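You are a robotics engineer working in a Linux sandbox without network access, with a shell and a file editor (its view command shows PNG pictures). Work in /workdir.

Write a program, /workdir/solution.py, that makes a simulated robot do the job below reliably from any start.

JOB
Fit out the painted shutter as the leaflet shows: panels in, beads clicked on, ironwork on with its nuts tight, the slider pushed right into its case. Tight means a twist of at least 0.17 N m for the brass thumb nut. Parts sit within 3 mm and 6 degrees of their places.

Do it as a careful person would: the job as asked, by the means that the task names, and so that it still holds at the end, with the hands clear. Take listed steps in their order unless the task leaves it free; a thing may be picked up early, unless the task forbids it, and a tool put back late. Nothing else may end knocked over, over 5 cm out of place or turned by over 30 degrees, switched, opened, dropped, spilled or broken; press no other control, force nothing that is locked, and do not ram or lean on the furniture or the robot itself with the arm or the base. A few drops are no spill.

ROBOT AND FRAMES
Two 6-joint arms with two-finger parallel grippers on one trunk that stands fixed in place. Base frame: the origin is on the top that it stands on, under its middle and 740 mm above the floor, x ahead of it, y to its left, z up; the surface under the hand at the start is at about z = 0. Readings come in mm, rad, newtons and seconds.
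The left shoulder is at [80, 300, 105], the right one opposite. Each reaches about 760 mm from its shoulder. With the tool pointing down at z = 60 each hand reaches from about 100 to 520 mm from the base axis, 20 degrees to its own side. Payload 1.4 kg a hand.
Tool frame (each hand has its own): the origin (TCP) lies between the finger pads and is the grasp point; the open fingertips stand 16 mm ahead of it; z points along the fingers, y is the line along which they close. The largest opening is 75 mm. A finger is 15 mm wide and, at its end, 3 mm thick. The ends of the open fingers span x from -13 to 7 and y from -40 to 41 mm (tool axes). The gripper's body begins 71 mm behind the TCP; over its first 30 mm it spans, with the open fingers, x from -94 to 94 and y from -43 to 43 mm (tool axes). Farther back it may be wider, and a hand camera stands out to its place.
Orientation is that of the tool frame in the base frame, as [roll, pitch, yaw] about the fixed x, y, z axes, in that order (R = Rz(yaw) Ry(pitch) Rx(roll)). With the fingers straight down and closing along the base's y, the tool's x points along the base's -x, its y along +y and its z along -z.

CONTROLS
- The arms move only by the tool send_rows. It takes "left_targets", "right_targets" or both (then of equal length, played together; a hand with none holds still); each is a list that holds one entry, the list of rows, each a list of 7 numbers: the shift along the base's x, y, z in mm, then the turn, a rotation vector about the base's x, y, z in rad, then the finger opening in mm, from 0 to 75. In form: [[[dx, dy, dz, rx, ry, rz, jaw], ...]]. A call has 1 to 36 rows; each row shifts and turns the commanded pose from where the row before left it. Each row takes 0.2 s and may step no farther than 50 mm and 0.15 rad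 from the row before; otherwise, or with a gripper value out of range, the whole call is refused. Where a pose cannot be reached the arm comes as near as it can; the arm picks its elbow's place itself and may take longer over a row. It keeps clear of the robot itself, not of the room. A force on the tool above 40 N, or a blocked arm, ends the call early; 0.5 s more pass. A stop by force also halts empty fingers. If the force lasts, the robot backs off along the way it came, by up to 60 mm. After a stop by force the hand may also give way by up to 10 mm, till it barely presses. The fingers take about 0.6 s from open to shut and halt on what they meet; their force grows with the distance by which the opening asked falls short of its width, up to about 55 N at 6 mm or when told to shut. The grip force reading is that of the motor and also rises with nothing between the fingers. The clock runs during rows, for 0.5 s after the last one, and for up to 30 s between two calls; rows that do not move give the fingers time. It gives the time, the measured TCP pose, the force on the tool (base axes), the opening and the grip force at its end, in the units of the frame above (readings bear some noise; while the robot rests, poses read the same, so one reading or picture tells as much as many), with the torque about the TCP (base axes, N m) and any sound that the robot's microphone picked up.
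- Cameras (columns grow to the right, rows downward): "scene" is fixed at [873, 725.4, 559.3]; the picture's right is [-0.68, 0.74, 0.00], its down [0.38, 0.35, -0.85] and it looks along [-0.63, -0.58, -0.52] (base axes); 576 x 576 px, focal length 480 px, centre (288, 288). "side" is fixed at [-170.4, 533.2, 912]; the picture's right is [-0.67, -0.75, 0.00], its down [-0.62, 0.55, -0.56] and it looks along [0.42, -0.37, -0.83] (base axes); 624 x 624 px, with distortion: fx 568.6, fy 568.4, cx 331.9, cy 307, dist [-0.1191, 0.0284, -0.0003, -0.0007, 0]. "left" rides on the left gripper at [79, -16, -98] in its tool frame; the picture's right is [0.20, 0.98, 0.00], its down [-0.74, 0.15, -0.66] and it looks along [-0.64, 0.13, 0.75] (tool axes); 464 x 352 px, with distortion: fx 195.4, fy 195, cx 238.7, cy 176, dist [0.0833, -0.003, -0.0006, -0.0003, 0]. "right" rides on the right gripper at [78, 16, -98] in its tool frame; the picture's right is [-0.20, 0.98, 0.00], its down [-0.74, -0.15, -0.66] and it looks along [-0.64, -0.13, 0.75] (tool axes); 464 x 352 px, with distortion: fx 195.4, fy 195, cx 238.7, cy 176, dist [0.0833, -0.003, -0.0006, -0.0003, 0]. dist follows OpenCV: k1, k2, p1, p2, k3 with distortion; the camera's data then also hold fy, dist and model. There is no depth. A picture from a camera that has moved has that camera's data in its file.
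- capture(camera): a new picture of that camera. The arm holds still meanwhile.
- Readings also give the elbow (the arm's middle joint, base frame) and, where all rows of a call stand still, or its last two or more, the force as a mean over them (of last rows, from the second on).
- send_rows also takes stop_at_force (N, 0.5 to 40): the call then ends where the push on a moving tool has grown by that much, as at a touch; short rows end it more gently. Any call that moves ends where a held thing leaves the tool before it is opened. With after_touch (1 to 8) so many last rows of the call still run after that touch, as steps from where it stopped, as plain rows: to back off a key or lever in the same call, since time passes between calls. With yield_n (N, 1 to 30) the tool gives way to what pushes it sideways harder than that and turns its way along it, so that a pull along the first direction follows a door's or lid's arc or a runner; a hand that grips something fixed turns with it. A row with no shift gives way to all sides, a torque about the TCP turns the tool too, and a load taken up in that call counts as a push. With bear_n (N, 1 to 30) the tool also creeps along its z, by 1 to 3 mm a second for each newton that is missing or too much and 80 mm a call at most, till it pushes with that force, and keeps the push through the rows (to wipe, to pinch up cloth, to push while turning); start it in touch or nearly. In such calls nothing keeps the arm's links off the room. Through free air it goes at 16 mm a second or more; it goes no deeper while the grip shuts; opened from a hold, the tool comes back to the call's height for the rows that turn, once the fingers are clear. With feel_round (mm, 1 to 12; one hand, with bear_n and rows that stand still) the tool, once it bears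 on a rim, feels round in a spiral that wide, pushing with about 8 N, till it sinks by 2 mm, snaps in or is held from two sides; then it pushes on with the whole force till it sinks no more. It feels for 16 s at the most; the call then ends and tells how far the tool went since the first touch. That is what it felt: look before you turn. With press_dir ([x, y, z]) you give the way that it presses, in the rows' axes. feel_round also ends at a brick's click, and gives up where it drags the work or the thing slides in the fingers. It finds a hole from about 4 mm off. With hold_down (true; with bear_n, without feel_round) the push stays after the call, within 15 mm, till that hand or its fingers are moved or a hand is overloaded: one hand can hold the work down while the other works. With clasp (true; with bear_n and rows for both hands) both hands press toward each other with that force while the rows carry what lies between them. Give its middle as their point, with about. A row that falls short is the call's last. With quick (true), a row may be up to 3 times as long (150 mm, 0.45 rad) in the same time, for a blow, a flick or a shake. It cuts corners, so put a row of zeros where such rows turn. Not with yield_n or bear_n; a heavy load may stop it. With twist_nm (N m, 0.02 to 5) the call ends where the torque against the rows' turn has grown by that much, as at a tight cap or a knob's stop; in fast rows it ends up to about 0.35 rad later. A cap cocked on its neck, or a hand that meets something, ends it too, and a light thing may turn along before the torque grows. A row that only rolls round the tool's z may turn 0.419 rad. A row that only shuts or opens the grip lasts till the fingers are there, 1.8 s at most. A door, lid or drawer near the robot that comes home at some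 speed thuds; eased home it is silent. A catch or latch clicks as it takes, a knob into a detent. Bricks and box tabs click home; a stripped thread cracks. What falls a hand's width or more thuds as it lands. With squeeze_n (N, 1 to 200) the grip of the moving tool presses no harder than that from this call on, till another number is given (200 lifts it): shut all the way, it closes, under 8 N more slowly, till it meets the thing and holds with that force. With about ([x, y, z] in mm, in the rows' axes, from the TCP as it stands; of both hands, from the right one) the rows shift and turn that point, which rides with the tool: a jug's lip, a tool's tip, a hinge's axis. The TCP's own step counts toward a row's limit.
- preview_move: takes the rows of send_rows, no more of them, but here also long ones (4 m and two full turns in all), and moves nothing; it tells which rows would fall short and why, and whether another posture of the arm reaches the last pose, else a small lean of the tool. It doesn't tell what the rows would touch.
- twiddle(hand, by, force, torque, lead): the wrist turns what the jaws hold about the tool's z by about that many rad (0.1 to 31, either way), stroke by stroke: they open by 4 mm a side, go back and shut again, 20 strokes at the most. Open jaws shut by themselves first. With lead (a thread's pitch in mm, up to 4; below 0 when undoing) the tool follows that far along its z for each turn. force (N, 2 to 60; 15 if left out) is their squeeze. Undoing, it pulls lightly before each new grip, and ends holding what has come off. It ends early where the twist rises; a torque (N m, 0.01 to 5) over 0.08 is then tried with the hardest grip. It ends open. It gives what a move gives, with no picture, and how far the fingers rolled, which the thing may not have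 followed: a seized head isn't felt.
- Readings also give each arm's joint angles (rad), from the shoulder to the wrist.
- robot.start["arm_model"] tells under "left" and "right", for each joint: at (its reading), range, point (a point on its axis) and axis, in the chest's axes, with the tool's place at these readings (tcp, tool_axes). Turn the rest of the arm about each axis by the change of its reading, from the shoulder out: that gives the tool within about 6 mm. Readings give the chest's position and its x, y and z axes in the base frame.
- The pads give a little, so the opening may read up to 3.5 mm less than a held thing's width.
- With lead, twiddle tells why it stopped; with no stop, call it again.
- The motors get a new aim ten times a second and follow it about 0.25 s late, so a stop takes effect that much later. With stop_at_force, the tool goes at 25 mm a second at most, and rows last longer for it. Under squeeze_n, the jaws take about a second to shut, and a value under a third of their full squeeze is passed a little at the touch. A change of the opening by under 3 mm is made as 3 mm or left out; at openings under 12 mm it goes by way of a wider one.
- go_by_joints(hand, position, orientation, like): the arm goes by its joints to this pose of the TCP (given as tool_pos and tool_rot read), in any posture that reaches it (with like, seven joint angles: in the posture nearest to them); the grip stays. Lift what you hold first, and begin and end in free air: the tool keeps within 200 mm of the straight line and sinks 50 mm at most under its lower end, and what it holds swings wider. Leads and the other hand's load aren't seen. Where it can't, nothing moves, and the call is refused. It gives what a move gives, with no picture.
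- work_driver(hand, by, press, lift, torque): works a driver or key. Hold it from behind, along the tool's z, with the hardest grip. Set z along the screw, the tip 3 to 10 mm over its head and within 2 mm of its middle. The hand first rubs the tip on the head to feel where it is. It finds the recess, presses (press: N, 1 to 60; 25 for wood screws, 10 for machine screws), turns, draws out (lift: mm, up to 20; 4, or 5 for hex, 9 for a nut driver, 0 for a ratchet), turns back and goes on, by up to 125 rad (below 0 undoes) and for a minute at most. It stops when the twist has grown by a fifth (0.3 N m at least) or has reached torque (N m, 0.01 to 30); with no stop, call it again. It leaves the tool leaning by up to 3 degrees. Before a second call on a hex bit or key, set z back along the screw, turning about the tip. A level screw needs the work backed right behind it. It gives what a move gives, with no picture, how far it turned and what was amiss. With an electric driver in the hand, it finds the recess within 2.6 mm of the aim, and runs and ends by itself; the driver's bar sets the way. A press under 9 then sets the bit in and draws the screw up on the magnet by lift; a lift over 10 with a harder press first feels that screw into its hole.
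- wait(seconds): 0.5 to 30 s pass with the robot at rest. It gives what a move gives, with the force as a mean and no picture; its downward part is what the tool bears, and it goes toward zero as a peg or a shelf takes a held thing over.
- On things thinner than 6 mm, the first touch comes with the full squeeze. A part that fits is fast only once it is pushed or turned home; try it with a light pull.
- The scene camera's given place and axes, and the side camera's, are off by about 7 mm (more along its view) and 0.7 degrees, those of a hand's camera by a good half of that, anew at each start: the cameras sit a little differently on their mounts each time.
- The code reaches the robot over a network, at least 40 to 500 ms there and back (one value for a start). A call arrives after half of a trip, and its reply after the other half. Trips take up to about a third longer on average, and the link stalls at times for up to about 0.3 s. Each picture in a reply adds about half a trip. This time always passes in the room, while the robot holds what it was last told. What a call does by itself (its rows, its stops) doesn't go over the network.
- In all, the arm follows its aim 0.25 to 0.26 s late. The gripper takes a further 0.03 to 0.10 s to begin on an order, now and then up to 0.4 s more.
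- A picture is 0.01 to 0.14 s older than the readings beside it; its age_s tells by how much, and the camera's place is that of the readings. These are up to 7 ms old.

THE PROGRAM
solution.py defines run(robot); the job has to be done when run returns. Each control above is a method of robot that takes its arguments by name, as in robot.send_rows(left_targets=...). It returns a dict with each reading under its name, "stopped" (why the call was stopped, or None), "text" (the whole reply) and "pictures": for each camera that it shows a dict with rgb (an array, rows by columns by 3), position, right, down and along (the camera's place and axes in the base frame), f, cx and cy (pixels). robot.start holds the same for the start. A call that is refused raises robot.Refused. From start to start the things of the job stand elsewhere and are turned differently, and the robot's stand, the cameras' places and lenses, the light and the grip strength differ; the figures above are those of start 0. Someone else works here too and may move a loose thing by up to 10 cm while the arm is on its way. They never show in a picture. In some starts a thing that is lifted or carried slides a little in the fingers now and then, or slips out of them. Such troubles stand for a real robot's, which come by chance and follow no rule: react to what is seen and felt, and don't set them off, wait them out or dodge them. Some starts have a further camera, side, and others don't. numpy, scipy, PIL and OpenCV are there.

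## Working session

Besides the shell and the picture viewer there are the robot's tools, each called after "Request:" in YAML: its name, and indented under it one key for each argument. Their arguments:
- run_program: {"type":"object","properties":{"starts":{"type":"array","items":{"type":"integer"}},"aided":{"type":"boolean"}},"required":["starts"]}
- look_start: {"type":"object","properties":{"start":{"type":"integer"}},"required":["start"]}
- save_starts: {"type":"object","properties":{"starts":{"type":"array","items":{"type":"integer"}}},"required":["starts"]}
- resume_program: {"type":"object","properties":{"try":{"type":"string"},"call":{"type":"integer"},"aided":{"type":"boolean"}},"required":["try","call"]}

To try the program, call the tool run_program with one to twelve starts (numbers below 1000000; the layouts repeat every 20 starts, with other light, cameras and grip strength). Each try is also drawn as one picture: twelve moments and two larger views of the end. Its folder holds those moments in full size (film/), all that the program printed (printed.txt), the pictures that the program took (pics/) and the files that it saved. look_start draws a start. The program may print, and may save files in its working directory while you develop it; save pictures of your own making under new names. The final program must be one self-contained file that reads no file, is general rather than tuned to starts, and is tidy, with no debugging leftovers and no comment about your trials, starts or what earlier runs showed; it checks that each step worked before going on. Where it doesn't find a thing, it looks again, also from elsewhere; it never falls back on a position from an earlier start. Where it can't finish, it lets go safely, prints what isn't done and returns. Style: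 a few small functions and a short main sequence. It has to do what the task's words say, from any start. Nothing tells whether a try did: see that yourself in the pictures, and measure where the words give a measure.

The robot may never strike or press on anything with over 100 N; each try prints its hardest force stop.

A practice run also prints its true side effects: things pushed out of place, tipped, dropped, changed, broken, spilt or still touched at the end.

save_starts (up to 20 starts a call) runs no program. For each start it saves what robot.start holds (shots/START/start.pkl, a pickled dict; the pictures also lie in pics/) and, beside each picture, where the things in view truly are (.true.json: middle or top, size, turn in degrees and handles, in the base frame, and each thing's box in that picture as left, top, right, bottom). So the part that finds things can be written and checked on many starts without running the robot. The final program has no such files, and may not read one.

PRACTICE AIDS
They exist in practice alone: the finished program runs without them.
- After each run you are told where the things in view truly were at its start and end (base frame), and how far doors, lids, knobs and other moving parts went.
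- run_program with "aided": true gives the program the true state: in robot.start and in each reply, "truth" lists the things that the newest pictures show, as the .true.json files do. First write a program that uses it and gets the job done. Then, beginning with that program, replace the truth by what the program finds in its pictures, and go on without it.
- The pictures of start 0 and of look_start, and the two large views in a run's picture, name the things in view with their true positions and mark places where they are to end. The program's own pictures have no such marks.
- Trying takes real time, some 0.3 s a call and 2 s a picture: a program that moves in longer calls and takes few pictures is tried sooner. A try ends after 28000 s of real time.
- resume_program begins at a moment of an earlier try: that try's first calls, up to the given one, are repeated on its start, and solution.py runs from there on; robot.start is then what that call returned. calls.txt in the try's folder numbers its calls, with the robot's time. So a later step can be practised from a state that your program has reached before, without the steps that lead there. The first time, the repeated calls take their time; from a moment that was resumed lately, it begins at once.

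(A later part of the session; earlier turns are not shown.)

View /workdir/v/a.png

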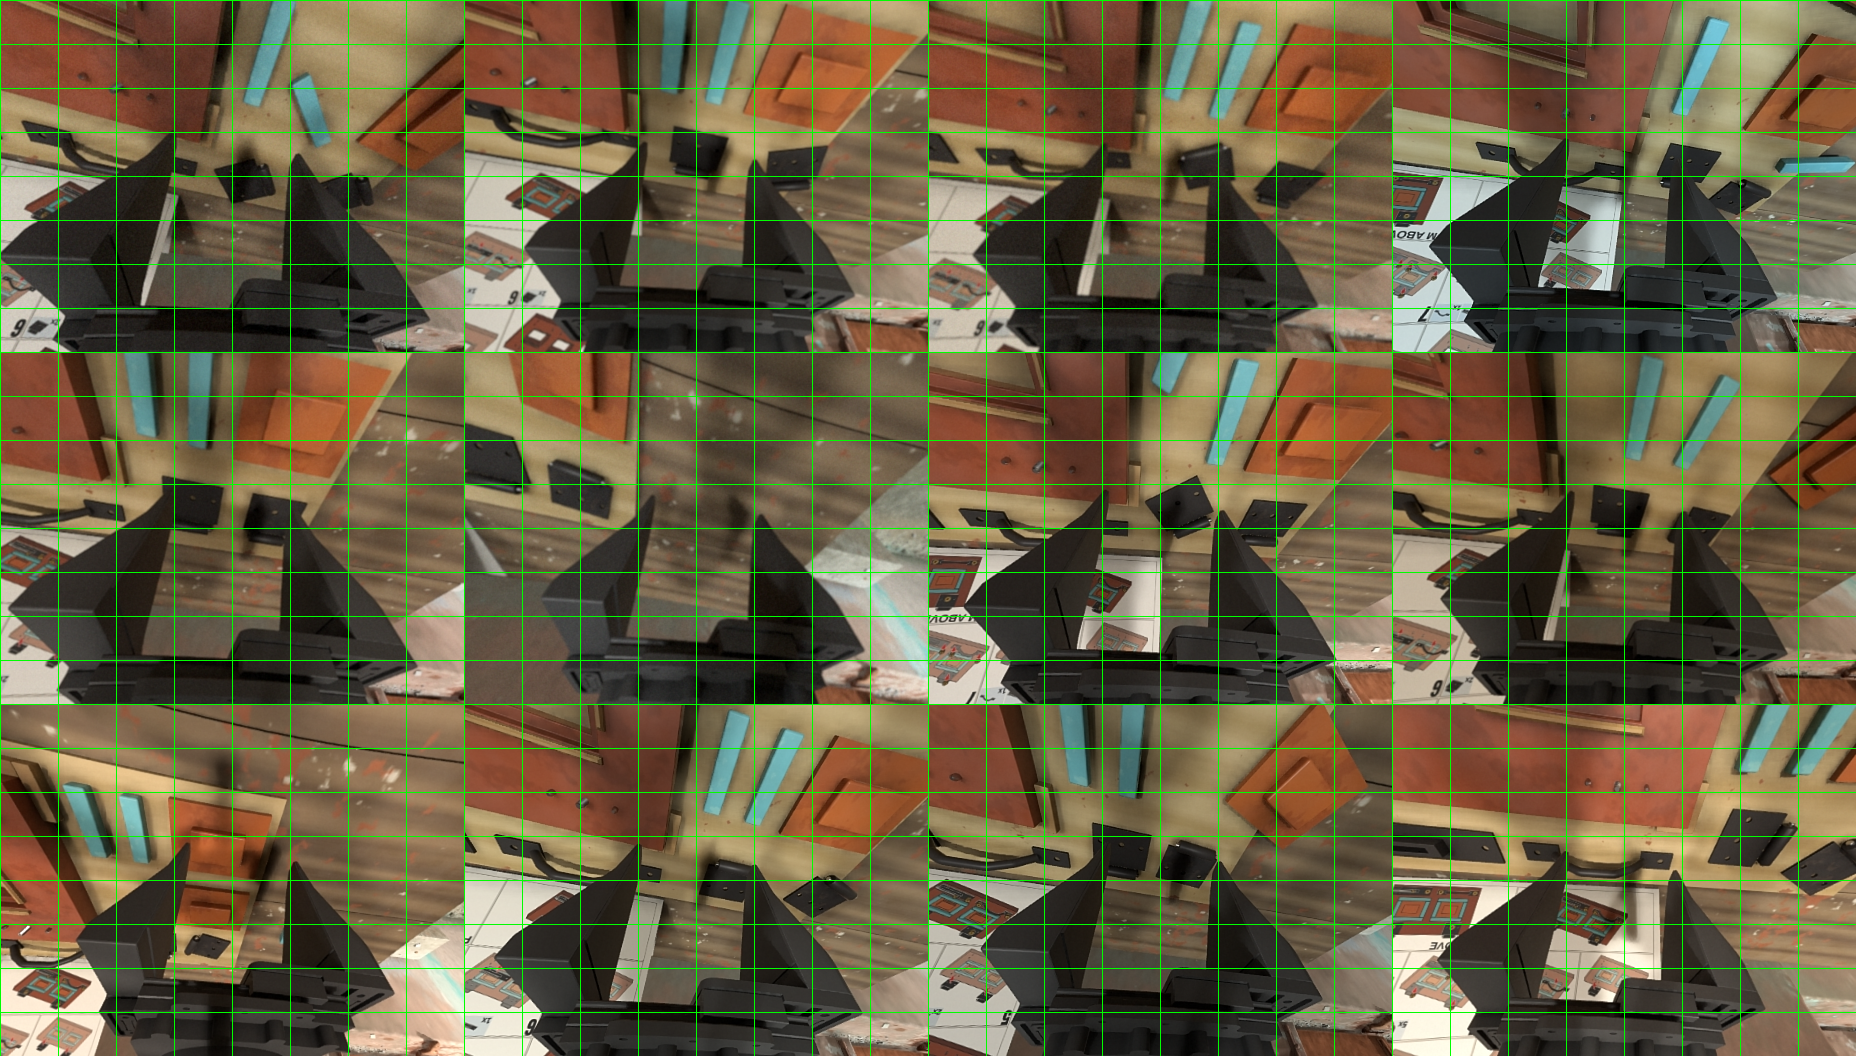

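```bash
cd /workdir; cat > exp/base.py <<'E'
import numpy as np, pickle, time, cv2
from scipy.spatial.transform import Rotation as Rot
np.set_printoptions(precision=1,suppress=True,linewidth=160)
SIDE={'left':1,'right':-1}
def rot(ax,a):
    c,s=np.cos(a),np.sin(a);M=np.eye(4);i,j=(ax+1)%3,(ax+2)%3
    M[i,i]=M[j,j]=c;M[j,i]=s;M[i,j]=-s;return M
def tr(x,y,z):
    M=np.eye(4);M[:3,3]=x,y,z;return M
FLIP=np.diag([-1.,1,-1,1])
LO=np.array([-2.5,-1.5,-1.24,-3.05,-1.5,-2.03]);HI=np.array([2.5,2.0,1.45,-.05,1.5,2.03])
def fk(h,a):
    return tr(60,300*SIDE[h],105)@rot(2,a[0])@tr(20,0,0)@rot(1,a[1])@tr(0,0,264)@rot(1,a[2])@tr(245,0,60)@rot(1,a[3])@tr(0,0,-74)@rot(0,a[4])@rot(2,a[5])@tr(-44,0,-166.25)@FLIP
def ik(h,T):
    W=T@FLIP@tr(44,0,166.25);d=W[:3,3]-(60,300*SIDE[h],105)
    a0=np.arctan2(d[1],d[0]);M=rot(2,-a0)[:3,:3]@W[:3,:3]
    p=np.arctan2(M[0,2],M[2,2]);a4=-np.arcsin(np.clip(M[1,2],-1,1));a5=np.arctan2(M[1,0],M[1,1])
    r=np.hypot(d[0],d[1])-20+74*np.sin(p);z=d[2]+74*np.cos(p);L2=np.hypot(245,60)
    c=(r*r+z*z-264**2-L2**2)/(2*264*L2)
    if abs(c)>1: return None
    b=np.arccos(c);a1=np.arctan2(r,z)-np.arctan2(L2*np.sin(b),264+L2*np.cos(b));a2=b-np.arctan2(245,60)
    a=np.array([a0,a1,a2,p-a1-a2,a4,a5])
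    return a if ((a>=LO)&(a<=HI)).all() else None
def joints(r,h):
    q=r[h+'_joint angles'];s=SIDE[h]
    return np.array([-s*q[0],q[1],q[3]-np.pi/2,q[4]-np.pi/2,s*(q[5]-np.pi/2),s*q[6]])
def tool(r,h):
    T=tr(*r[h+'_tool_pos']);T[:3,:3]=Rot.from_euler('xyz',r[h+'_tool_rot']).as_matrix();return T
def P(x,y,z,yaw=0,tilt=0): return tr(x,y,z)@rot(2,np.radians(yaw))@rot(1,-np.radians(tilt))@FLIP
LOG=[]
class Rec:
    def __init__(s,robot):
        s.r=robot; s.last=robot.start; s.Refused=robot.Refused; s.start=robot.start
        s.cmd={h:tool(s.last,h) for h in SIDE}; s.jaw={h:75 for h in SIDE}
        LOG.append(('start',{},robot.start))
    def __getattr__(s,n):
        def f(**k):
            r=getattr(s.r,n)(**k); LOG.append((n,k,r))
            if 'left_tool_pos' in r: s.last=r
            return r
        return f
def play(R,h,Ts,jaw=None,rest=0,**k):
    if jaw is not None: R.jaw[h]=jaw
    rows=[]
    for T in Ts:
        C=R.cmd[h];rows.append([*map(float,T[:3,3]-C[:3,3]),*map(float,Rot.from_matrix(T[:3,:3]@C[:3,:3].T).as_rotvec()),R.jaw[h]]);R.cmd[h]=T
    rows+=[[0]*6+[R.jaw[h]]]*rest
    for i in range(0,len(rows),36): r=R.send_rows(**{h+'_targets':[rows[i:i+36]]},**k)
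    if r['stopped'] or 'out of reach' in r['text']: print('STOP',r['stopped'],[l for l in r['text'].split('\n') if 'reach' in l]); R.cmd[h]=tool(r,h)
    return r
def line(R,h,T,step=30,**k):
    C=R.cmd[h];d=T[:3,3]-C[:3,3];w=Rot.from_matrix(T[:3,:3]@C[:3,:3].T).as_rotvec()
    n=int(max(1,np.ceil(np.linalg.norm(d)/step),np.ceil(np.linalg.norm(w)/.14)));Ts=[]
    for t in np.arange(1,n+1)/n:
        M=tr(*(C[:3,3]+t*d));M[:3,:3]=Rot.from_rotvec(t*w).as_matrix()@C[:3,:3];Ts.append(M)
    return play(R,h,Ts,**k)
def jmove(R,h,T,**k):
    b=ik(h,T)
    if b is None: print('no ik',h,T[:3,3]);return None
    a=ik(h,R.cmd[h]); a=joints(R.last,h) if a is None else a
    for n in range(1,200):
        Ts=[R.cmd[h]]+[fk(h,a+(b-a)*t) for t in np.arange(1,n+1)/n]
        if all(np.linalg.norm(A[:3,3]-B[:3,3])<40 and Rot.from_matrix(A[:3,:3]@B[:3,:3].T).magnitude()<.145 for A,B in zip(Ts,Ts[1:])):break
    return play(R,h,Ts[1:],**k)
def snap(R,h,T,**k):
    r=jmove(R,h,T,rest=1,**k)
    if r: R.capture(camera=h); return r
def run(robot):
    R=Rec(robot)
    try: main(R)
    finally: pickle.dump(LOG,open('log.pkl','wb'))
E
cat > exp/e2.py <<'E'
def main(R):
    h='left'
    jmove(R,'right',P(330,-450,150,-20,10))
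    # fingers against the leaflet / board
    for j in (75,50,25,0):
        snap(R,h,P(330,250,75,0,0),jaw=j); line(R,h,R.cmd[h],rest=2); R.capture(camera=h)
    R.jaw[h]=75
    for a in [(500,252,70,0,0),(470,290,60,80,0),(470,210,60,-80,0),(530,252,50,0,20),(400,350,75,0,10),(330,255,60,0,10),(300,230,60,90,10),(520,150,110,-30,30),(520,70,100,-30,30),(500,40,100,-90,20),
              (480,100,90,0,15),(430,100,90,0,5),(380,60,90,0,5),(340,60,80,0,0),(300,60,90,0,0),(260,100,90,0,0),(260,140,90,-30,0),(330,20,90,-90,0),(330,110,90,60,0),(400,0,130,-40,20),(350,0,220,-40,30),(300,100,140,-40,0)]:
        jmove(R,h,tr(0,0,25)@R.cmd[h]) if ik(h,tr(0,0,25)@R.cmd[h]) is not None else 0
        r=snap(R,h,P(*a))
        if r: print(a,tool(r,h)[:3,3]-a[:3],r[h+'_force'])
    jmove(R,h,P(330,400,150,20,10))
    h='right'
    for j in (75,50,25,0):
        snap(R,h,P(300,-400,75,0,0),jaw=j); line(R,h,R.cmd[h],rest=2); R.capture(camera=h)
    R.jaw[h]=75
    for a in [(270,-400,60,0,0),(280,-400,50,0,30),(400,-440,60,0,20),(530,-340,75,0,20),(490,-300,75,80,10),(490,-400,75,-80,10),(530,-140,80,0,25),(530,-190,80,0,25),(500,-100,80,90,15),(490,-130,70,90,30),(520,-80,80,20,30),
              (470,-140,90,0,15),(430,-140,90,0,5),(380,-100,90,0,5),(340,-100,80,0,0),(300,-100,90,0,0),(260,-160,90,0,0),(260,-60,90,30,0),(330,-60,90,90,0),(330,-150,90,-60,0),(400,-40,130,40,20),(350,-40,220,40,30),(300,-140,140,40,0),
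              (560,-110,110,10,30),(575,-110,130,10,35),(585,-130,170,10,45),(600,-130,220,10,45)]:
        jmove(R,h,tr(0,0,25)@R.cmd[h]) if ik(h,tr(0,0,25)@R.cmd[h]) is not None else 0
        r=snap(R,h,P(*a))
        if r: print(a,tool(r,h)[:3,3]-a[:3],r[h+'_force'])
    jmove(R,h,P(330,-400,150,-20,10))
E
cat exp/base.py exp/e2.py > solution.py; python3 -c "
import sys;sys.path.insert(0,'exp')
from base import *
s=pickle.load(open('shots/5/start.pkl','rb'))
for h in SIDE: print(ik(h,tool(s,h))*100,joints(s,h)*100)
a=np.array([.3,.6,-.2,-.7,.3,1.2]);print(ik('right',fk('right',a)))
"
```

```text
[ -0.4  43.5 -32.4 -11.3  -0.6   0.8] [ -0.3  43.6 -32.5 -11.4  -0.5   0.7]
[-103.1    2.1   21.   -23.8   -1.   102.5] [-103.     2.1   20.9  -23.8   -1.   102.3]
[ 0.3  0.6 -0.2 -0.7  0.3  1.2]
```

Request:
run_program:
  starts: [4]

```text
start 4: the program ran to its end; ended at 174 s after 175 calls; force stops 0; side effects: none; picture: runs/003_start4/film.png
truly, at the start (base frame, mm): orange shutter panel middle [232.0, 390.0, 20.0], turned 81.0 degrees; orange shutter panel middle [361.0, 347.0, 20.0], turned -90.0 degrees; black shutter hinge middle [482.0, 360.0, 17.0], turned -90.0 degrees; black shutter hinge middle [482.0, 252.0, 17.0], turned -90.0 degrees; black bow handle middle [512.0, 70.0, 31.0], turned -90.0 degrees; black tower bolt case middle [512.0, -139.0, 18.0], turned -90.0 degrees; tower bolt slider middle [512.0, -352.0, 26.0], turned -90.0 degrees; long teal bead strip middle [302.0, -340.0, 16.0], turned -90.0 degrees; long teal bead strip middle [350.0, -340.0, 16.0], turned -90.0 degrees; long teal bead strip middle [398.0, -340.0, 16.0], turned -90.0 degrees; long teal bead strip middle [446.0, -340.0, 16.0], turned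 -90.0 degrees; short teal bead strip middle [239.0, 255.0, 16.0], turned -90.0 degrees; short teal bead strip middle [239.0, 208.0, 16.0], turned -90.0 degrees; short teal bead strip middle [361.0, 255.0, 16.0], turned -90.0 degrees; short teal bead strip middle [361.0, 208.0, 16.0], turned -90.0 degrees; brass thumb nut middle [240.0, -398.0, 19.0], turned -56.0 degrees
truly, at the end (base frame, mm): orange shutter panel middle [232.0, 390.0, 20.0], turned 81.0 degrees; orange shutter panel middle [361.0, 347.0, 20.0], turned -90.0 degrees; black shutter hinge middle [482.0, 360.0, 17.0], turned -90.0 degrees; black shutter hinge middle [482.0, 252.0, 17.0], turned -90.0 degrees; black bow handle middle [512.0, 70.0, 31.0], turned -90.0 degrees; black tower bolt case middle [512.0, -139.0, 18.0], turned -90.0 degrees; tower bolt slider middle [512.0, -352.0, 26.0], turned -90.0 degrees; long teal bead strip middle [302.0, -340.0, 16.0], turned -90.0 degrees; long teal bead strip middle [350.0, -340.0, 16.0], turned -90.0 degrees; long teal bead strip middle [398.0, -340.0, 16.0], turned -90.0 degrees; long teal bead strip middle [446.0, -340.0, 16.0], turned -90.0 degrees; short teal bead strip middle [239.0, 255.0, 16.0], turned -90.0 degrees; short teal bead strip middle [239.0, 208.0, 16.0], turned -90.0 degrees; short teal bead strip middle [361.0, 255.0, 16.0], turned -90.0 degrees; short teal bead strip middle [361.0, 208.0, 16.0], turned -90.0 degrees; brass thumb nut middle [240.0, -398.0, 19.0], turned -56.0 degrees

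(400, 350, 75, 0, 10) [-1.5  1.7 -2. ] [1.2, -0.3, 0.1]
(330, 255, 60, 0, 10) [-0.7 -0.7  0.1] [2.2, -0.3, 0.4]
(300, 230, 60, 90, 10) [ 0.2 -0.6  0.7] [1.0, -0.3, 0.3]
(520, 150, 110, -30, 30) [-0.3  1.6  1.4] [-1.9, 0.3, 0.1]
(520, 70, 100, -30, 30) [-2.3  0.5  1.2] [-1.6, 1.3, 0.3]
no ik left [500.  40. 100.]
(480, 100, 90, 0, 15) [-2.  -0.7  1. ] [0.9, -0.4, -0.2]
(430, 100, 90, 0, 5) [-0.9  2.7 -0.2] [2.4, -1.0, 1.5]
(380, 60, 90, 0, 5) [-1.2 -0.9 -0.3] [1.8, -0.2, 0.1]
(340, 60, 80, 0, 0) [-0.3  0.  -0.5] [0.3, 0.4, -0.3]
(300, 60, 90, 0, 0) [-1.   1.5  0.6] [1.2, -1.2, 0.6]
(260, 100, 90, 0, 0) [-0.6  0.3 -1.4] [1.4, -1.2, 0.2]
(260, 140, 90, -30, 0) [-0.7 -1.8 -1. ] [-0.5, -0.5, 0.0]
(330, 20, 90, -90, 0) [-1.  -0.3  0.3] [-1.0, 2.3, -1.2]
(330, 110, 90, 60, 0) [-1.6 -0.2  0.2] [0.9, -0.6, -0.1]
(400, 0, 130, -40, 20) [-0.2 -0.7  1.1] [-1.8, 2.1, -0.7]
(350, 0, 220, -40, 30) [-0.4 -2.5 -1.2] [0.1, 0.1, 0.3]
(300, 100, 140, -40, 0) [-0.8  0.8 -1.6] [1.2, -0.9, 1.2]
(270, -400, 60, 0, 0) [-1.1  1.5  0. ] [0.2, -1.0, 0.7]
(280, -400, 50, 0, 30) [-1.1  1.6  0.2] [1.3, -0.7, -0.3]
(400, -440, 60, 0, 20) [ 0.7 -1.3  0.1] [-0.8, 0.1, -0.3]
(530, -340, 75, 0, 20) [-1.4  0.8 -0.5] [1.6, 0.5, 0.3]
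(490, -300, 75, 80, 10) [ 0.5  0.1 -0.8] [1.9, -0.5, 0.6]
(490, -400, 75, -80, 10) [-1.3  1.4 -0.4] [0.6, 0.1, -0.9]
(530, -140, 80, 0, 25) [-0.7  0.  -1. ] [-0.3, 0.2, -0.1]
(530, -190, 80, 0, 25) [-1.6  0.6 -1.1] [2.8, 1.1, 0.1]
(500, -100, 80, 90, 15) [ 0.8 -1.3 -0.3] [1.7, 0.3, 1.0]
(490, -130, 70, 90, 30) [-0.7 -1.2 -1. ] [2.3, 0.4, 0.7]
(520, -80, 80, 20, 30) [-0.9 -0.3 -1.8] [-1.9, -0.7, -1.0]
(470, -140, 90, 0, 15) [ 1.2  1.6 -0.6] [1.2, 0.2, 1.4]
(430, -140, 90, 0, 5) [0.  0.2 0.7] [-1.5, -0.9, -1.5]
(380, -100, 90, 0, 5) [-1.1 -0.5  0.7] [1.3, 0.9, 0.4]
(340, -100, 80, 0, 0) [-0.2 -2.4  0.9] [1.3, 0.9, -0.5]
(300, -100, 90, 0, 0) [ 0.  -0.9 -1.2] [1.7, 1.0, 0.1]
(260, -160, 90, 0, 0) [0.5 0.  0.6] [0.7, 0.6, 0.0]
(260, -60, 90, 30, 0) [-1.2  0.9  1.3] [-0.9, -0.6, -0.5]
(330, -60, 90, 90, 0) [-2.6 -0.4  0.4] [-1.3, -1.2, 0.4]
(330, -150, 90, -60, 0) [-0.4  0.   0.1] [0.8, 1.2, 0.1]
(400, -40, 130, 40, 20) [-1.5 -1.4  0.9] [-1.4, -1.0, -0.6]
(350, -40, 220, 40, 30) [-1.6 -0.5  0.3] [1.8, 1.2, 2.3]
(300, -140, 140, 40, 0) [2.5 0.8 0.2] [0.8, 0.3, 0.9]
(560, -110, 110, 10, 30) [-1.6  0.   1.1] [-2.5, -1.0, 0.0]
(575, -110, 130, 10, 35) [-0.3  0.4 -0.5] [3.1, 1.5, 1.0]
(585, -130, 170, 10, 45) [ 0.3  0.  -3.2] [2.4, 0.9, 1.4]
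no ik right [ 600. -130.  220.]
```

```bash
cd /workdir; cat > lg.py <<'E'
import pickle,cv2,numpy as np,glob
def load(run):
    d=glob.glob(f'/workdir/runs/{run:03d}_*')[0]
    L=pickle.load(open(d+'/log.pkl','rb'));out=[]
    for n,k,r in L:
        if 'left_tool_pos' in r:last=r
        if n=='capture':
            out.append((k['camera'],r['pictures'][k['camera']],last))
    return out
def sheet(ims,path,cols=4,s=1,labels=None,flip=True):
    t=[]
    for i,im in enumerate(ims):
        im=np.ascontiguousarray(im[::-1,::-1,::-1] if flip else im[:,:,::-1])
        if s!=1: im=cv2.resize(im,None,fx=s,fy=s,interpolation=cv2.INTER_CUBIC if s>1 else cv2.INTER_AREA)
        cv2.putText(im,str(labels[i] if labels else i),(5,22),0,.7,(0,255,255),2);t.append(im)
    while len(t)%cols:t.append(t[0]*0)
    cv2.imwrite(path,np.vstack([np.hstack(t[k:k+cols]) for k in range(0,len(t),cols)]))
E
python3 -c "
from lg import *
S=load(3);print(len(S))
i=list(range(8,28));sheet([S[k][1]['rgb'] for k in i],'v/a.png',4,1,i)
i=list(range(37,len(S)));sheet([S[k][1]['rgb'] for k in i],'v/b.png',5,.9,i)
"
```

```text
62
```

View /workdir/v/a.png

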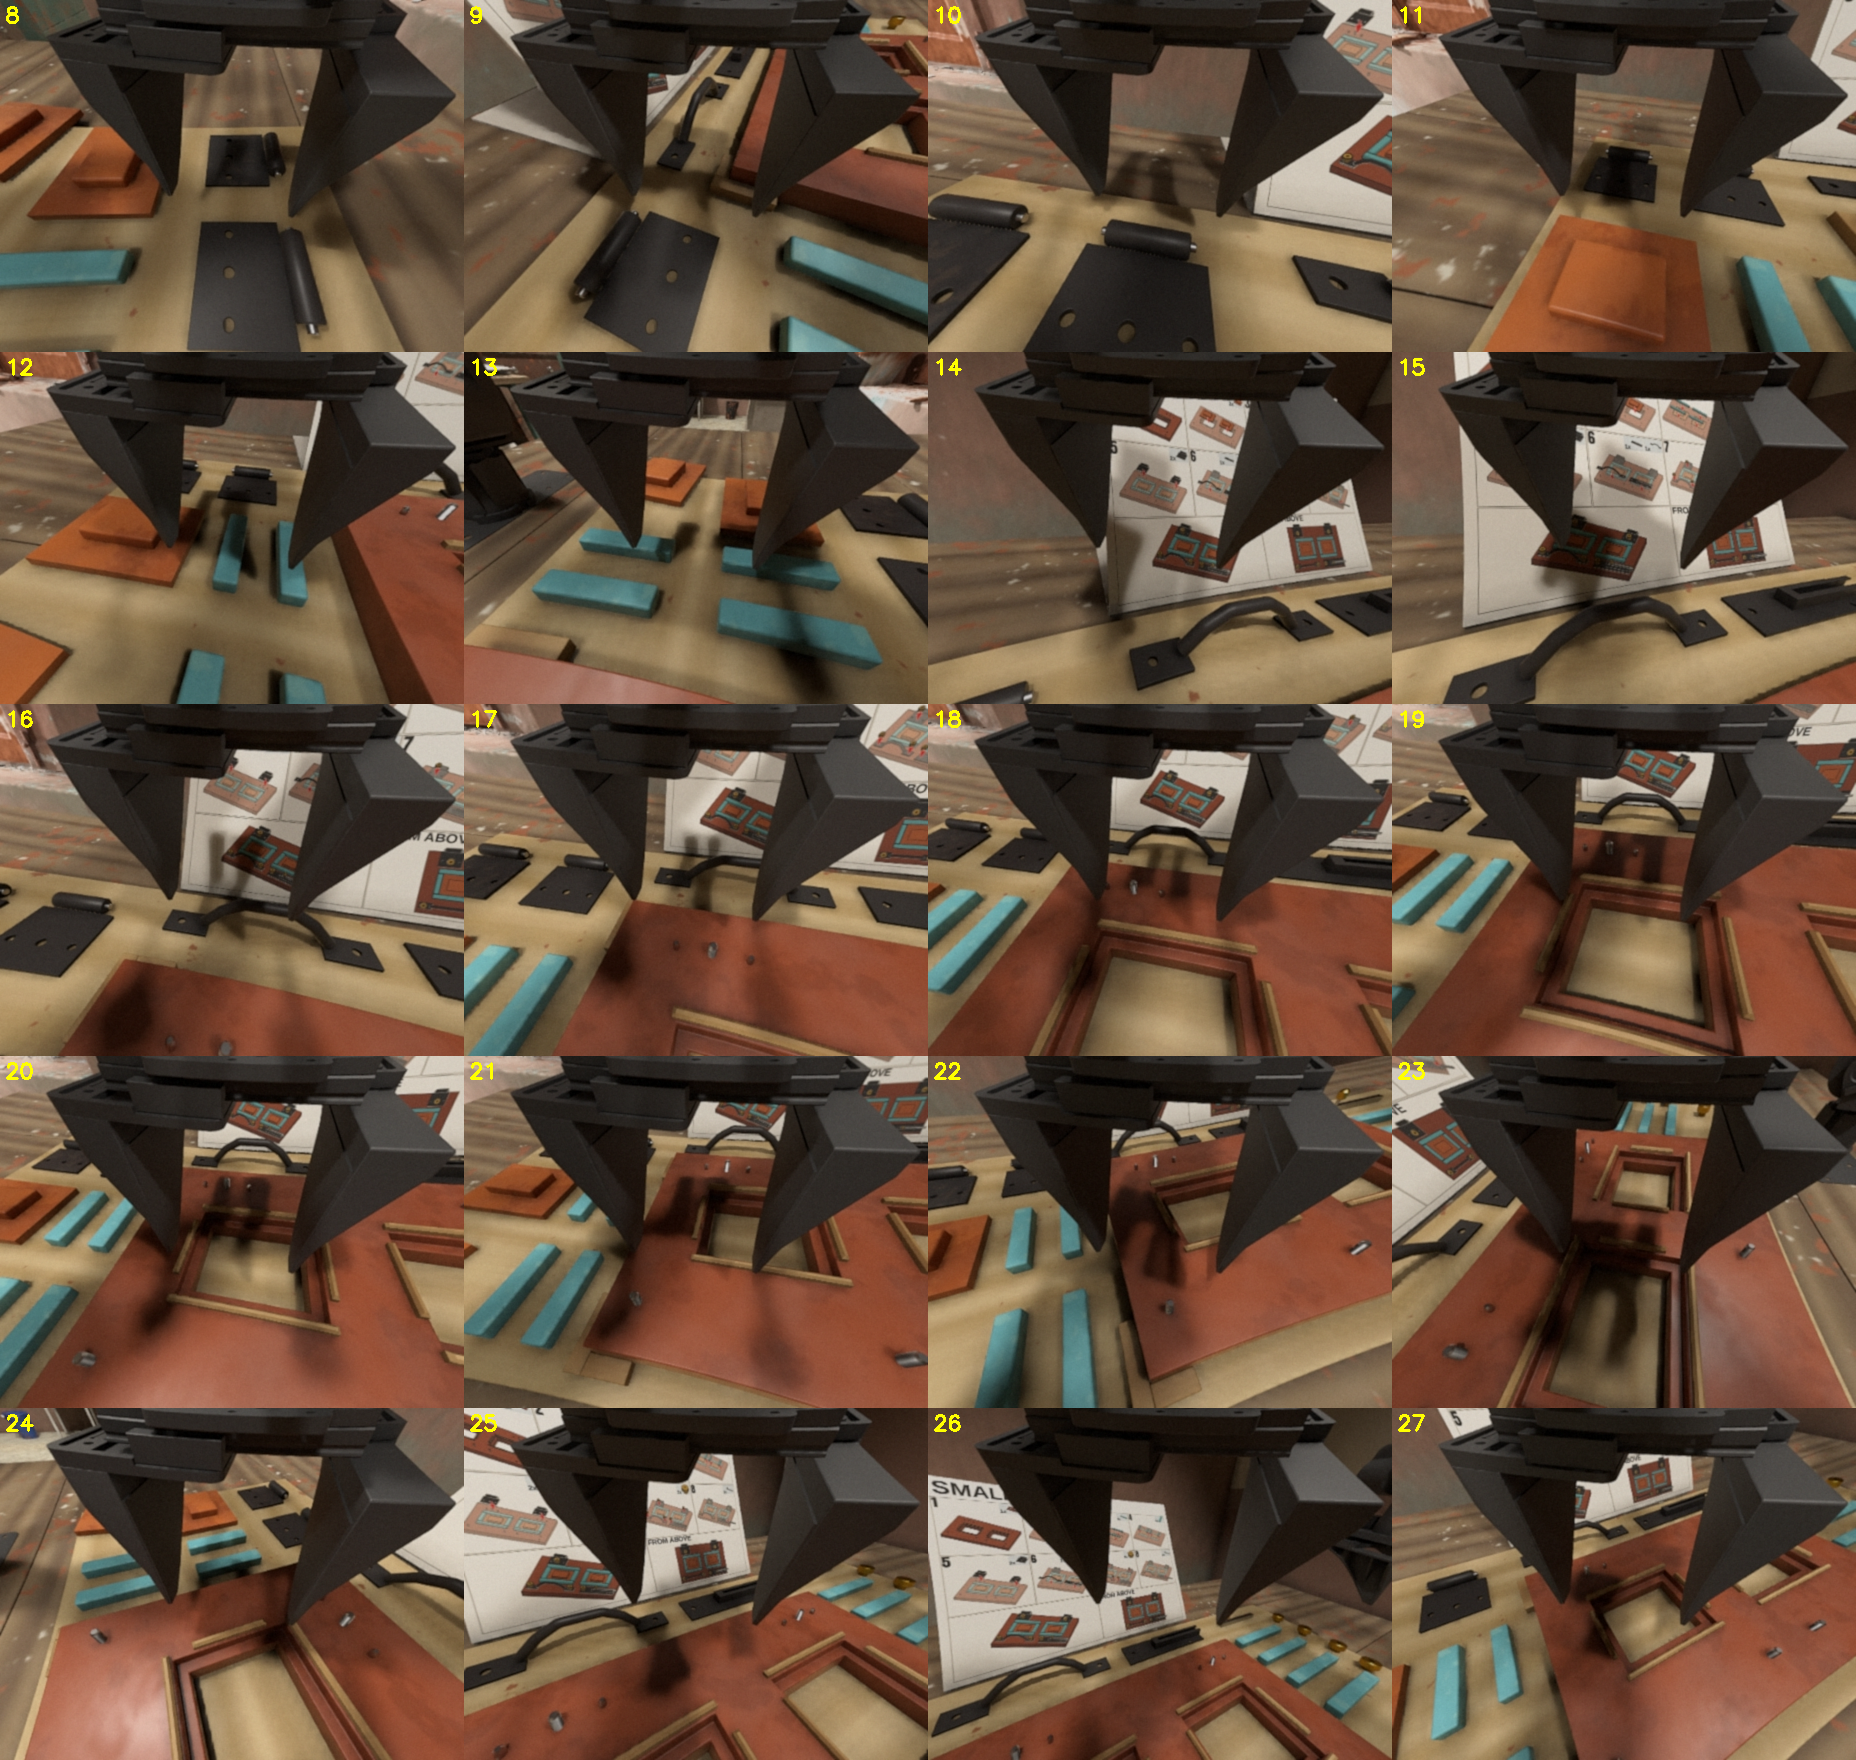

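View /workdir/v/b.png

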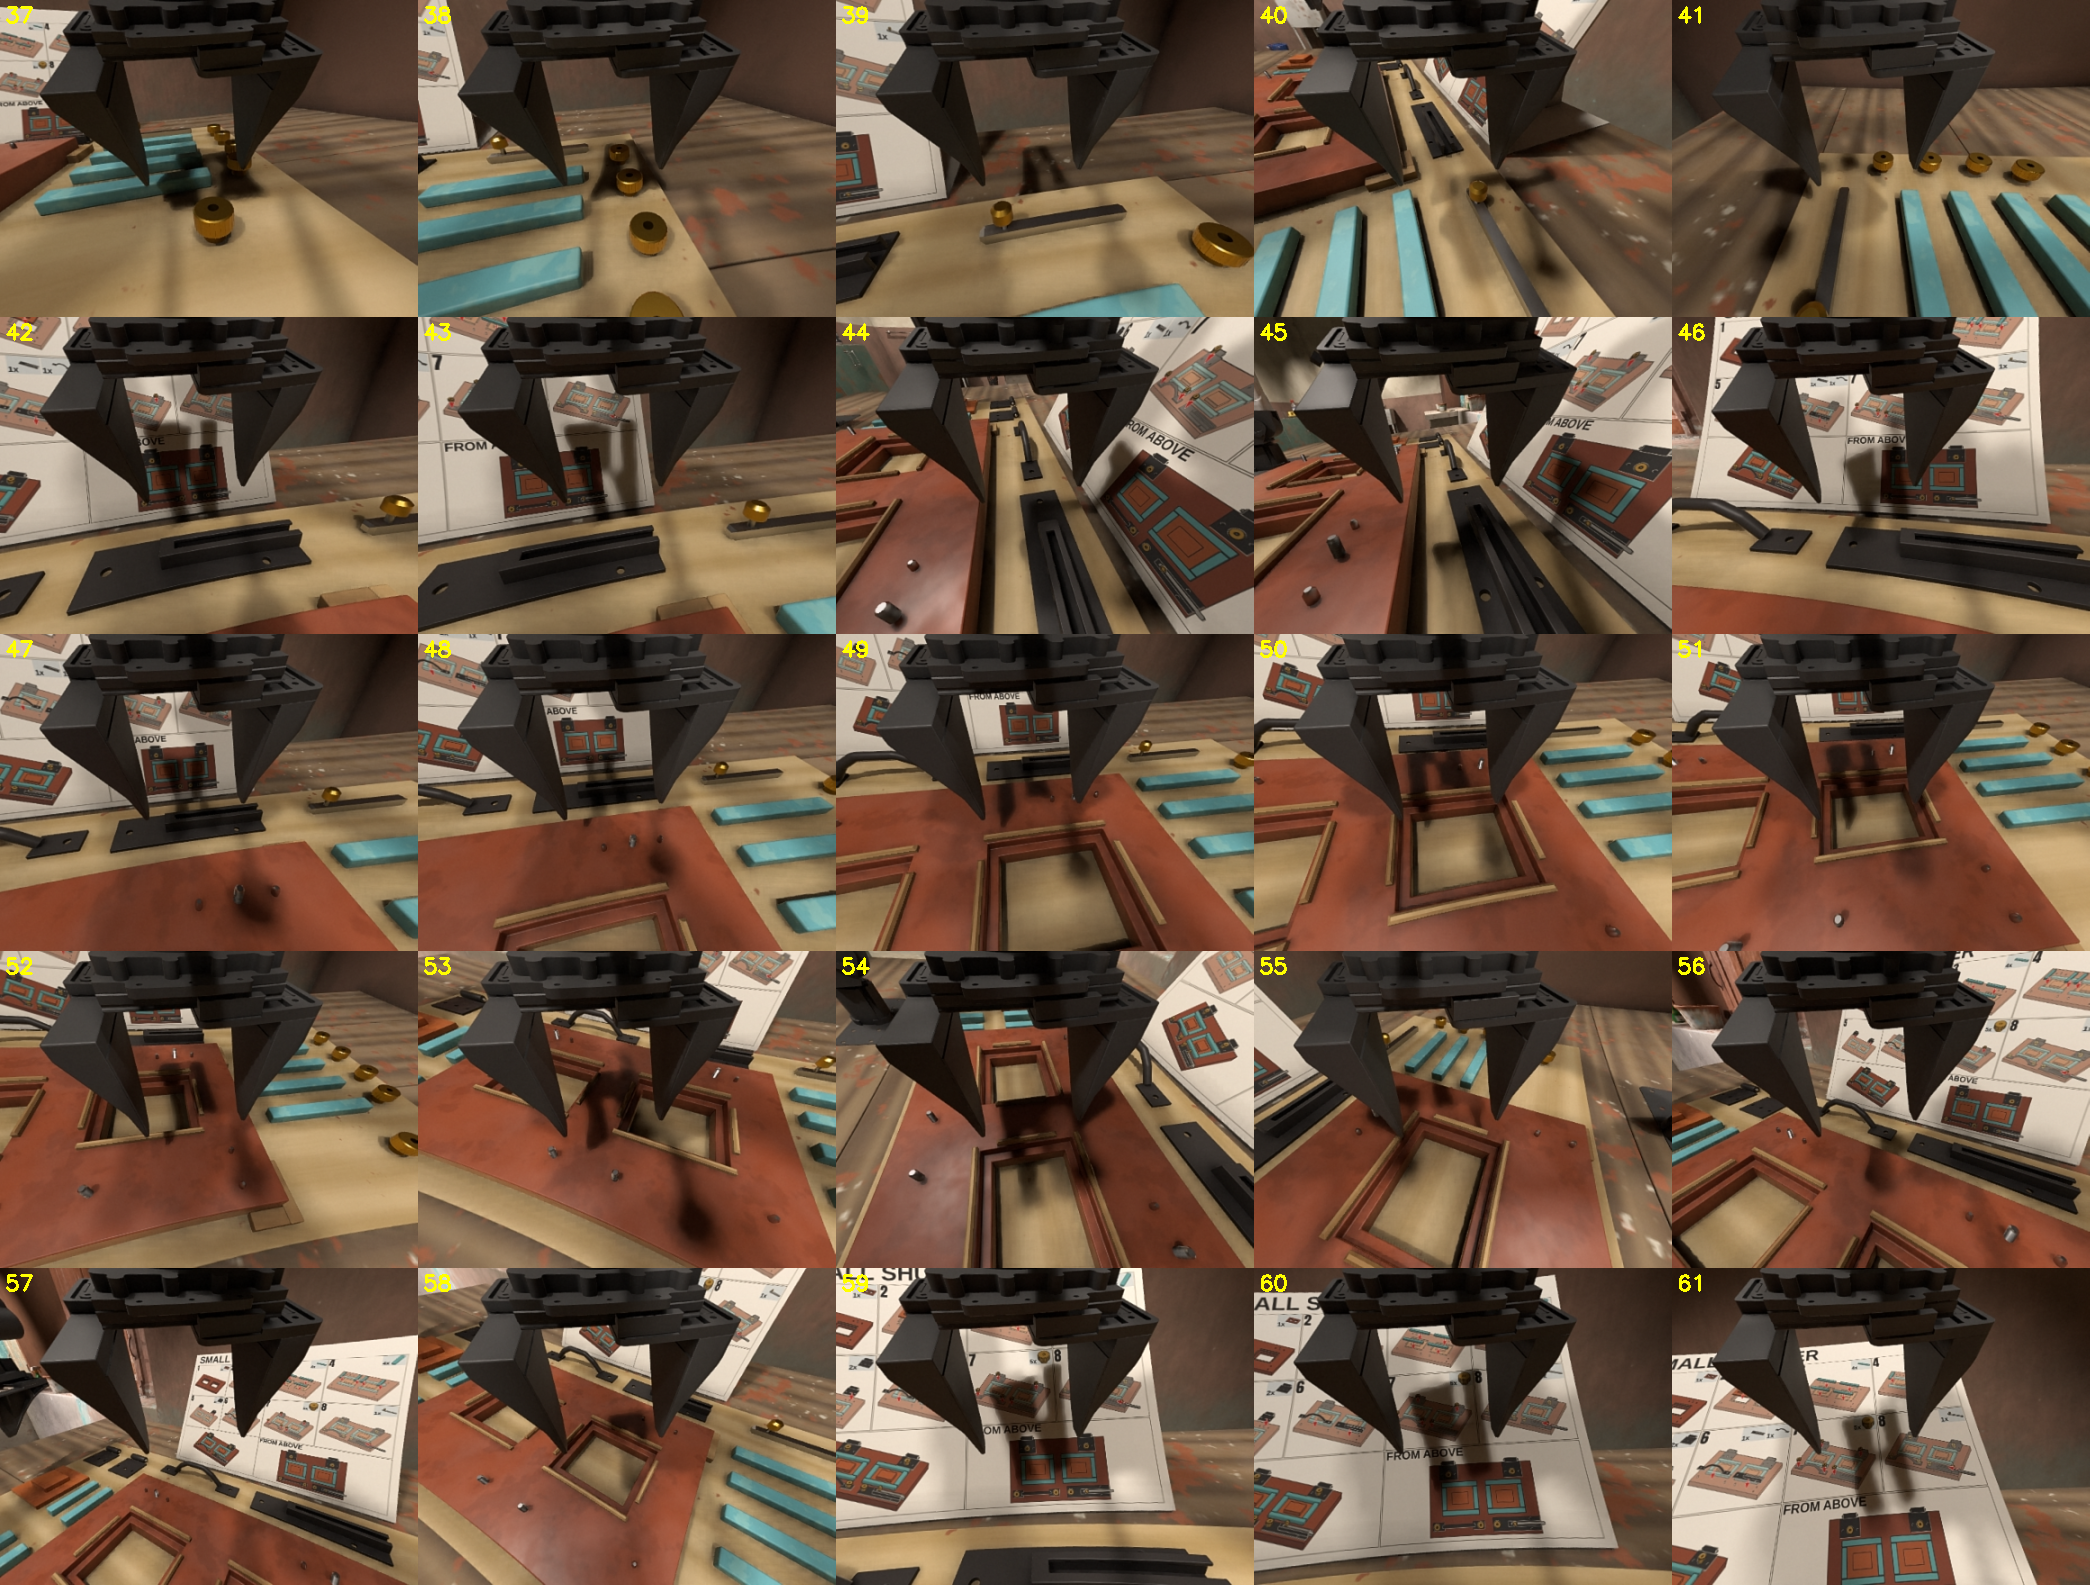

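```bash
cd /workdir; cat >> lg.py <<'E'
def crops(items,path,cols=3,size=(640,480),gam=.65):
    t=[]
    for im,x,y,w in items:
        im=im[::-1,::-1,::-1];h=w*size[1]/size[0];s=size[0]/w
        c=cv2.warpAffine(np.ascontiguousarray(im),np.array([[s,0,-s*(x-w/2)],[0,s,-s*(y-h/2)]]),size,flags=cv2.INTER_CUBIC)
        t.append((255*(c/255.)**gam).astype(np.uint8))
    while len(t)%cols:t.append(t[0]*0)
    cv2.imwrite(path,np.vstack([np.hstack(t[k:k+cols]) for k in range(0,len(t),cols)]))
E
python3 -c "
from lg import *
S=load(3);I=lambda k:S[k][1]['rgb']
crops([(I(60),260,255,150),(I(44),360,250,220),(I(61),280,220,170),(I(42),210,275,290),(I(45),290,265,240),(I(39),240,245,190),(I(37),240,245,80),(I(10),210,280,200),(I(15),190,290,310)],'v/a.png')
"
```

```text
(no output)
```

View /workdir/v/a.png

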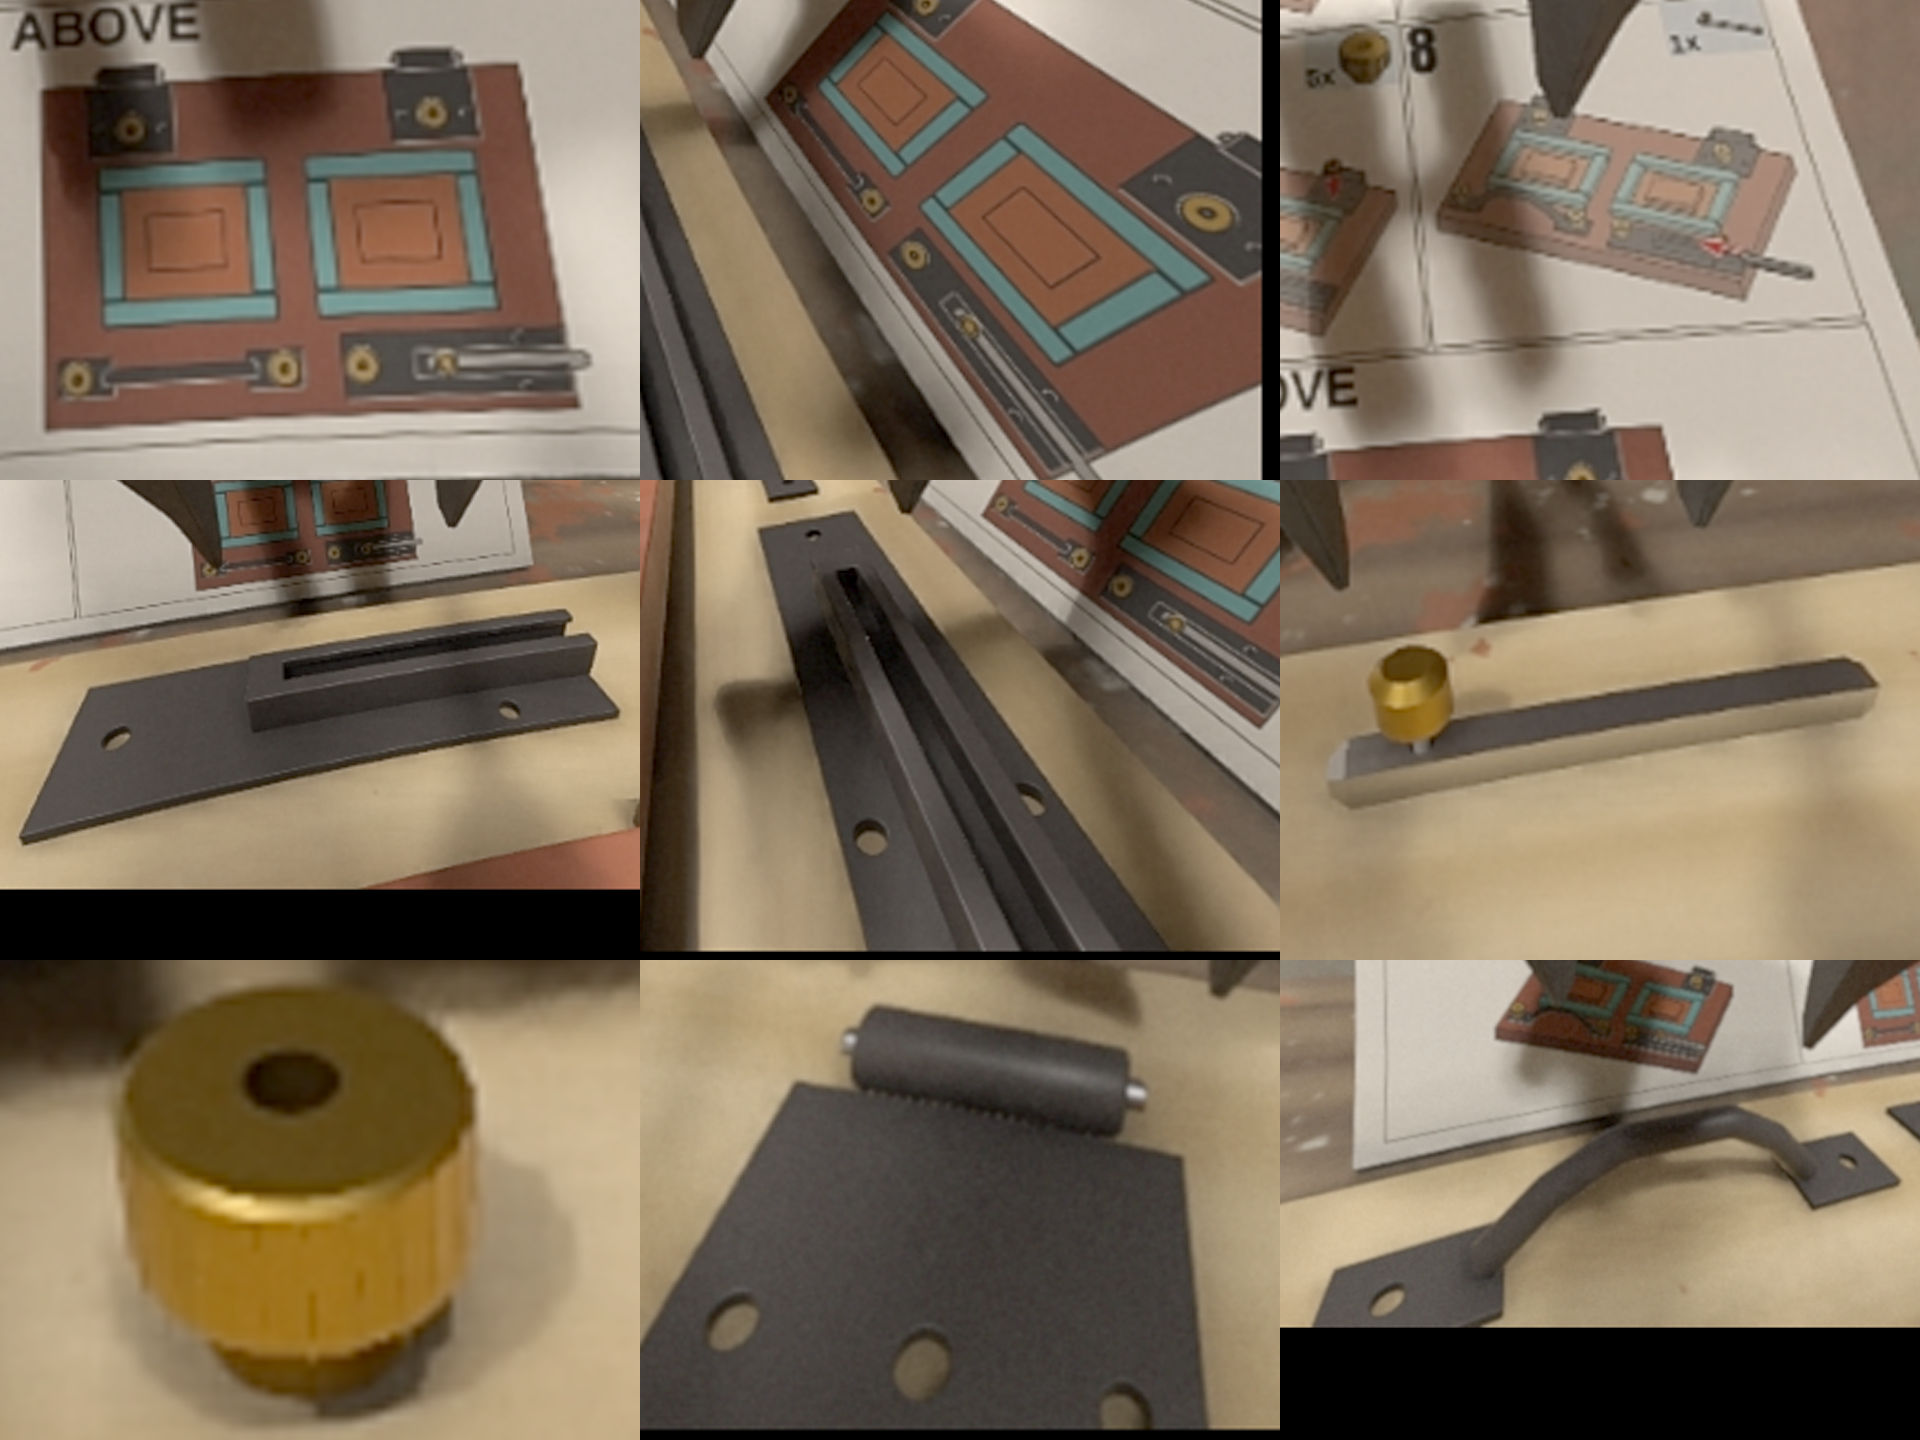

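```bash
cd /workdir; cat > ortho.py <<'E'
import pickle,cv2,numpy as np
def proj(p,X):
    c=(X-p['position'])@np.array([p['right'],p['down'],p['along']]).T
    x=c[...,0]/c[...,2];y=c[...,1]/c[...,2];k=p.get('dist',np.zeros(5));r=x*x+y*y;d=1+k[0]*r+k[1]*r*r
    return np.stack([p['f']*(x*d+2*k[2]*x*y+k[3]*(r+2*x*x))+p['cx'],p.get('fy',p['f'])*(y*d+k[2]*(r+2*y*y)+2*k[3]*x*y)+p['cy']],-1)
def ortho(p,x0,x1,y0,y1,z,s):
    xs=np.arange(x1,x0,-1/s);ys=np.arange(y1,y0,-1/s)
    X=np.stack([*np.meshgrid(xs,ys,indexing='ij'),np.full((len(xs),len(ys)),z)],-1)
    u=proj(p,X).astype(np.float32)-.5
    im=cv2.remap(p['rgb'][:,:,::-1],u[...,0],u[...,1],cv2.INTER_CUBIC)
    for x in range(x0//50*50+50,x1,50): cv2.line(im,(0,int((x1-x)*s)),(15,int((x1-x)*s)),(0,255,0));cv2.putText(im,str(x),(15,int((x1-x)*s)+5),0,.5,(0,255,0))
    for y in range(y0//50*50+50,y1,50): cv2.line(im,(int((y1-y)*s),0),(int((y1-y)*s),15),(0,255,0));cv2.putText(im,str(y),(int((y1-y)*s)-15,28),0,.5,(0,255,0))
    return im
if __name__=='__main__':
    s=pickle.load(open('shots/5/start.pkl','rb'))
    cv2.imwrite('v/a.png',np.vstack([ortho(s['pictures'][c],130,630,-700,300,z,1.6) for c,z in (('scene',36),('side',36))]))
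E
python3 ortho.py
```

```text
(no output)
```

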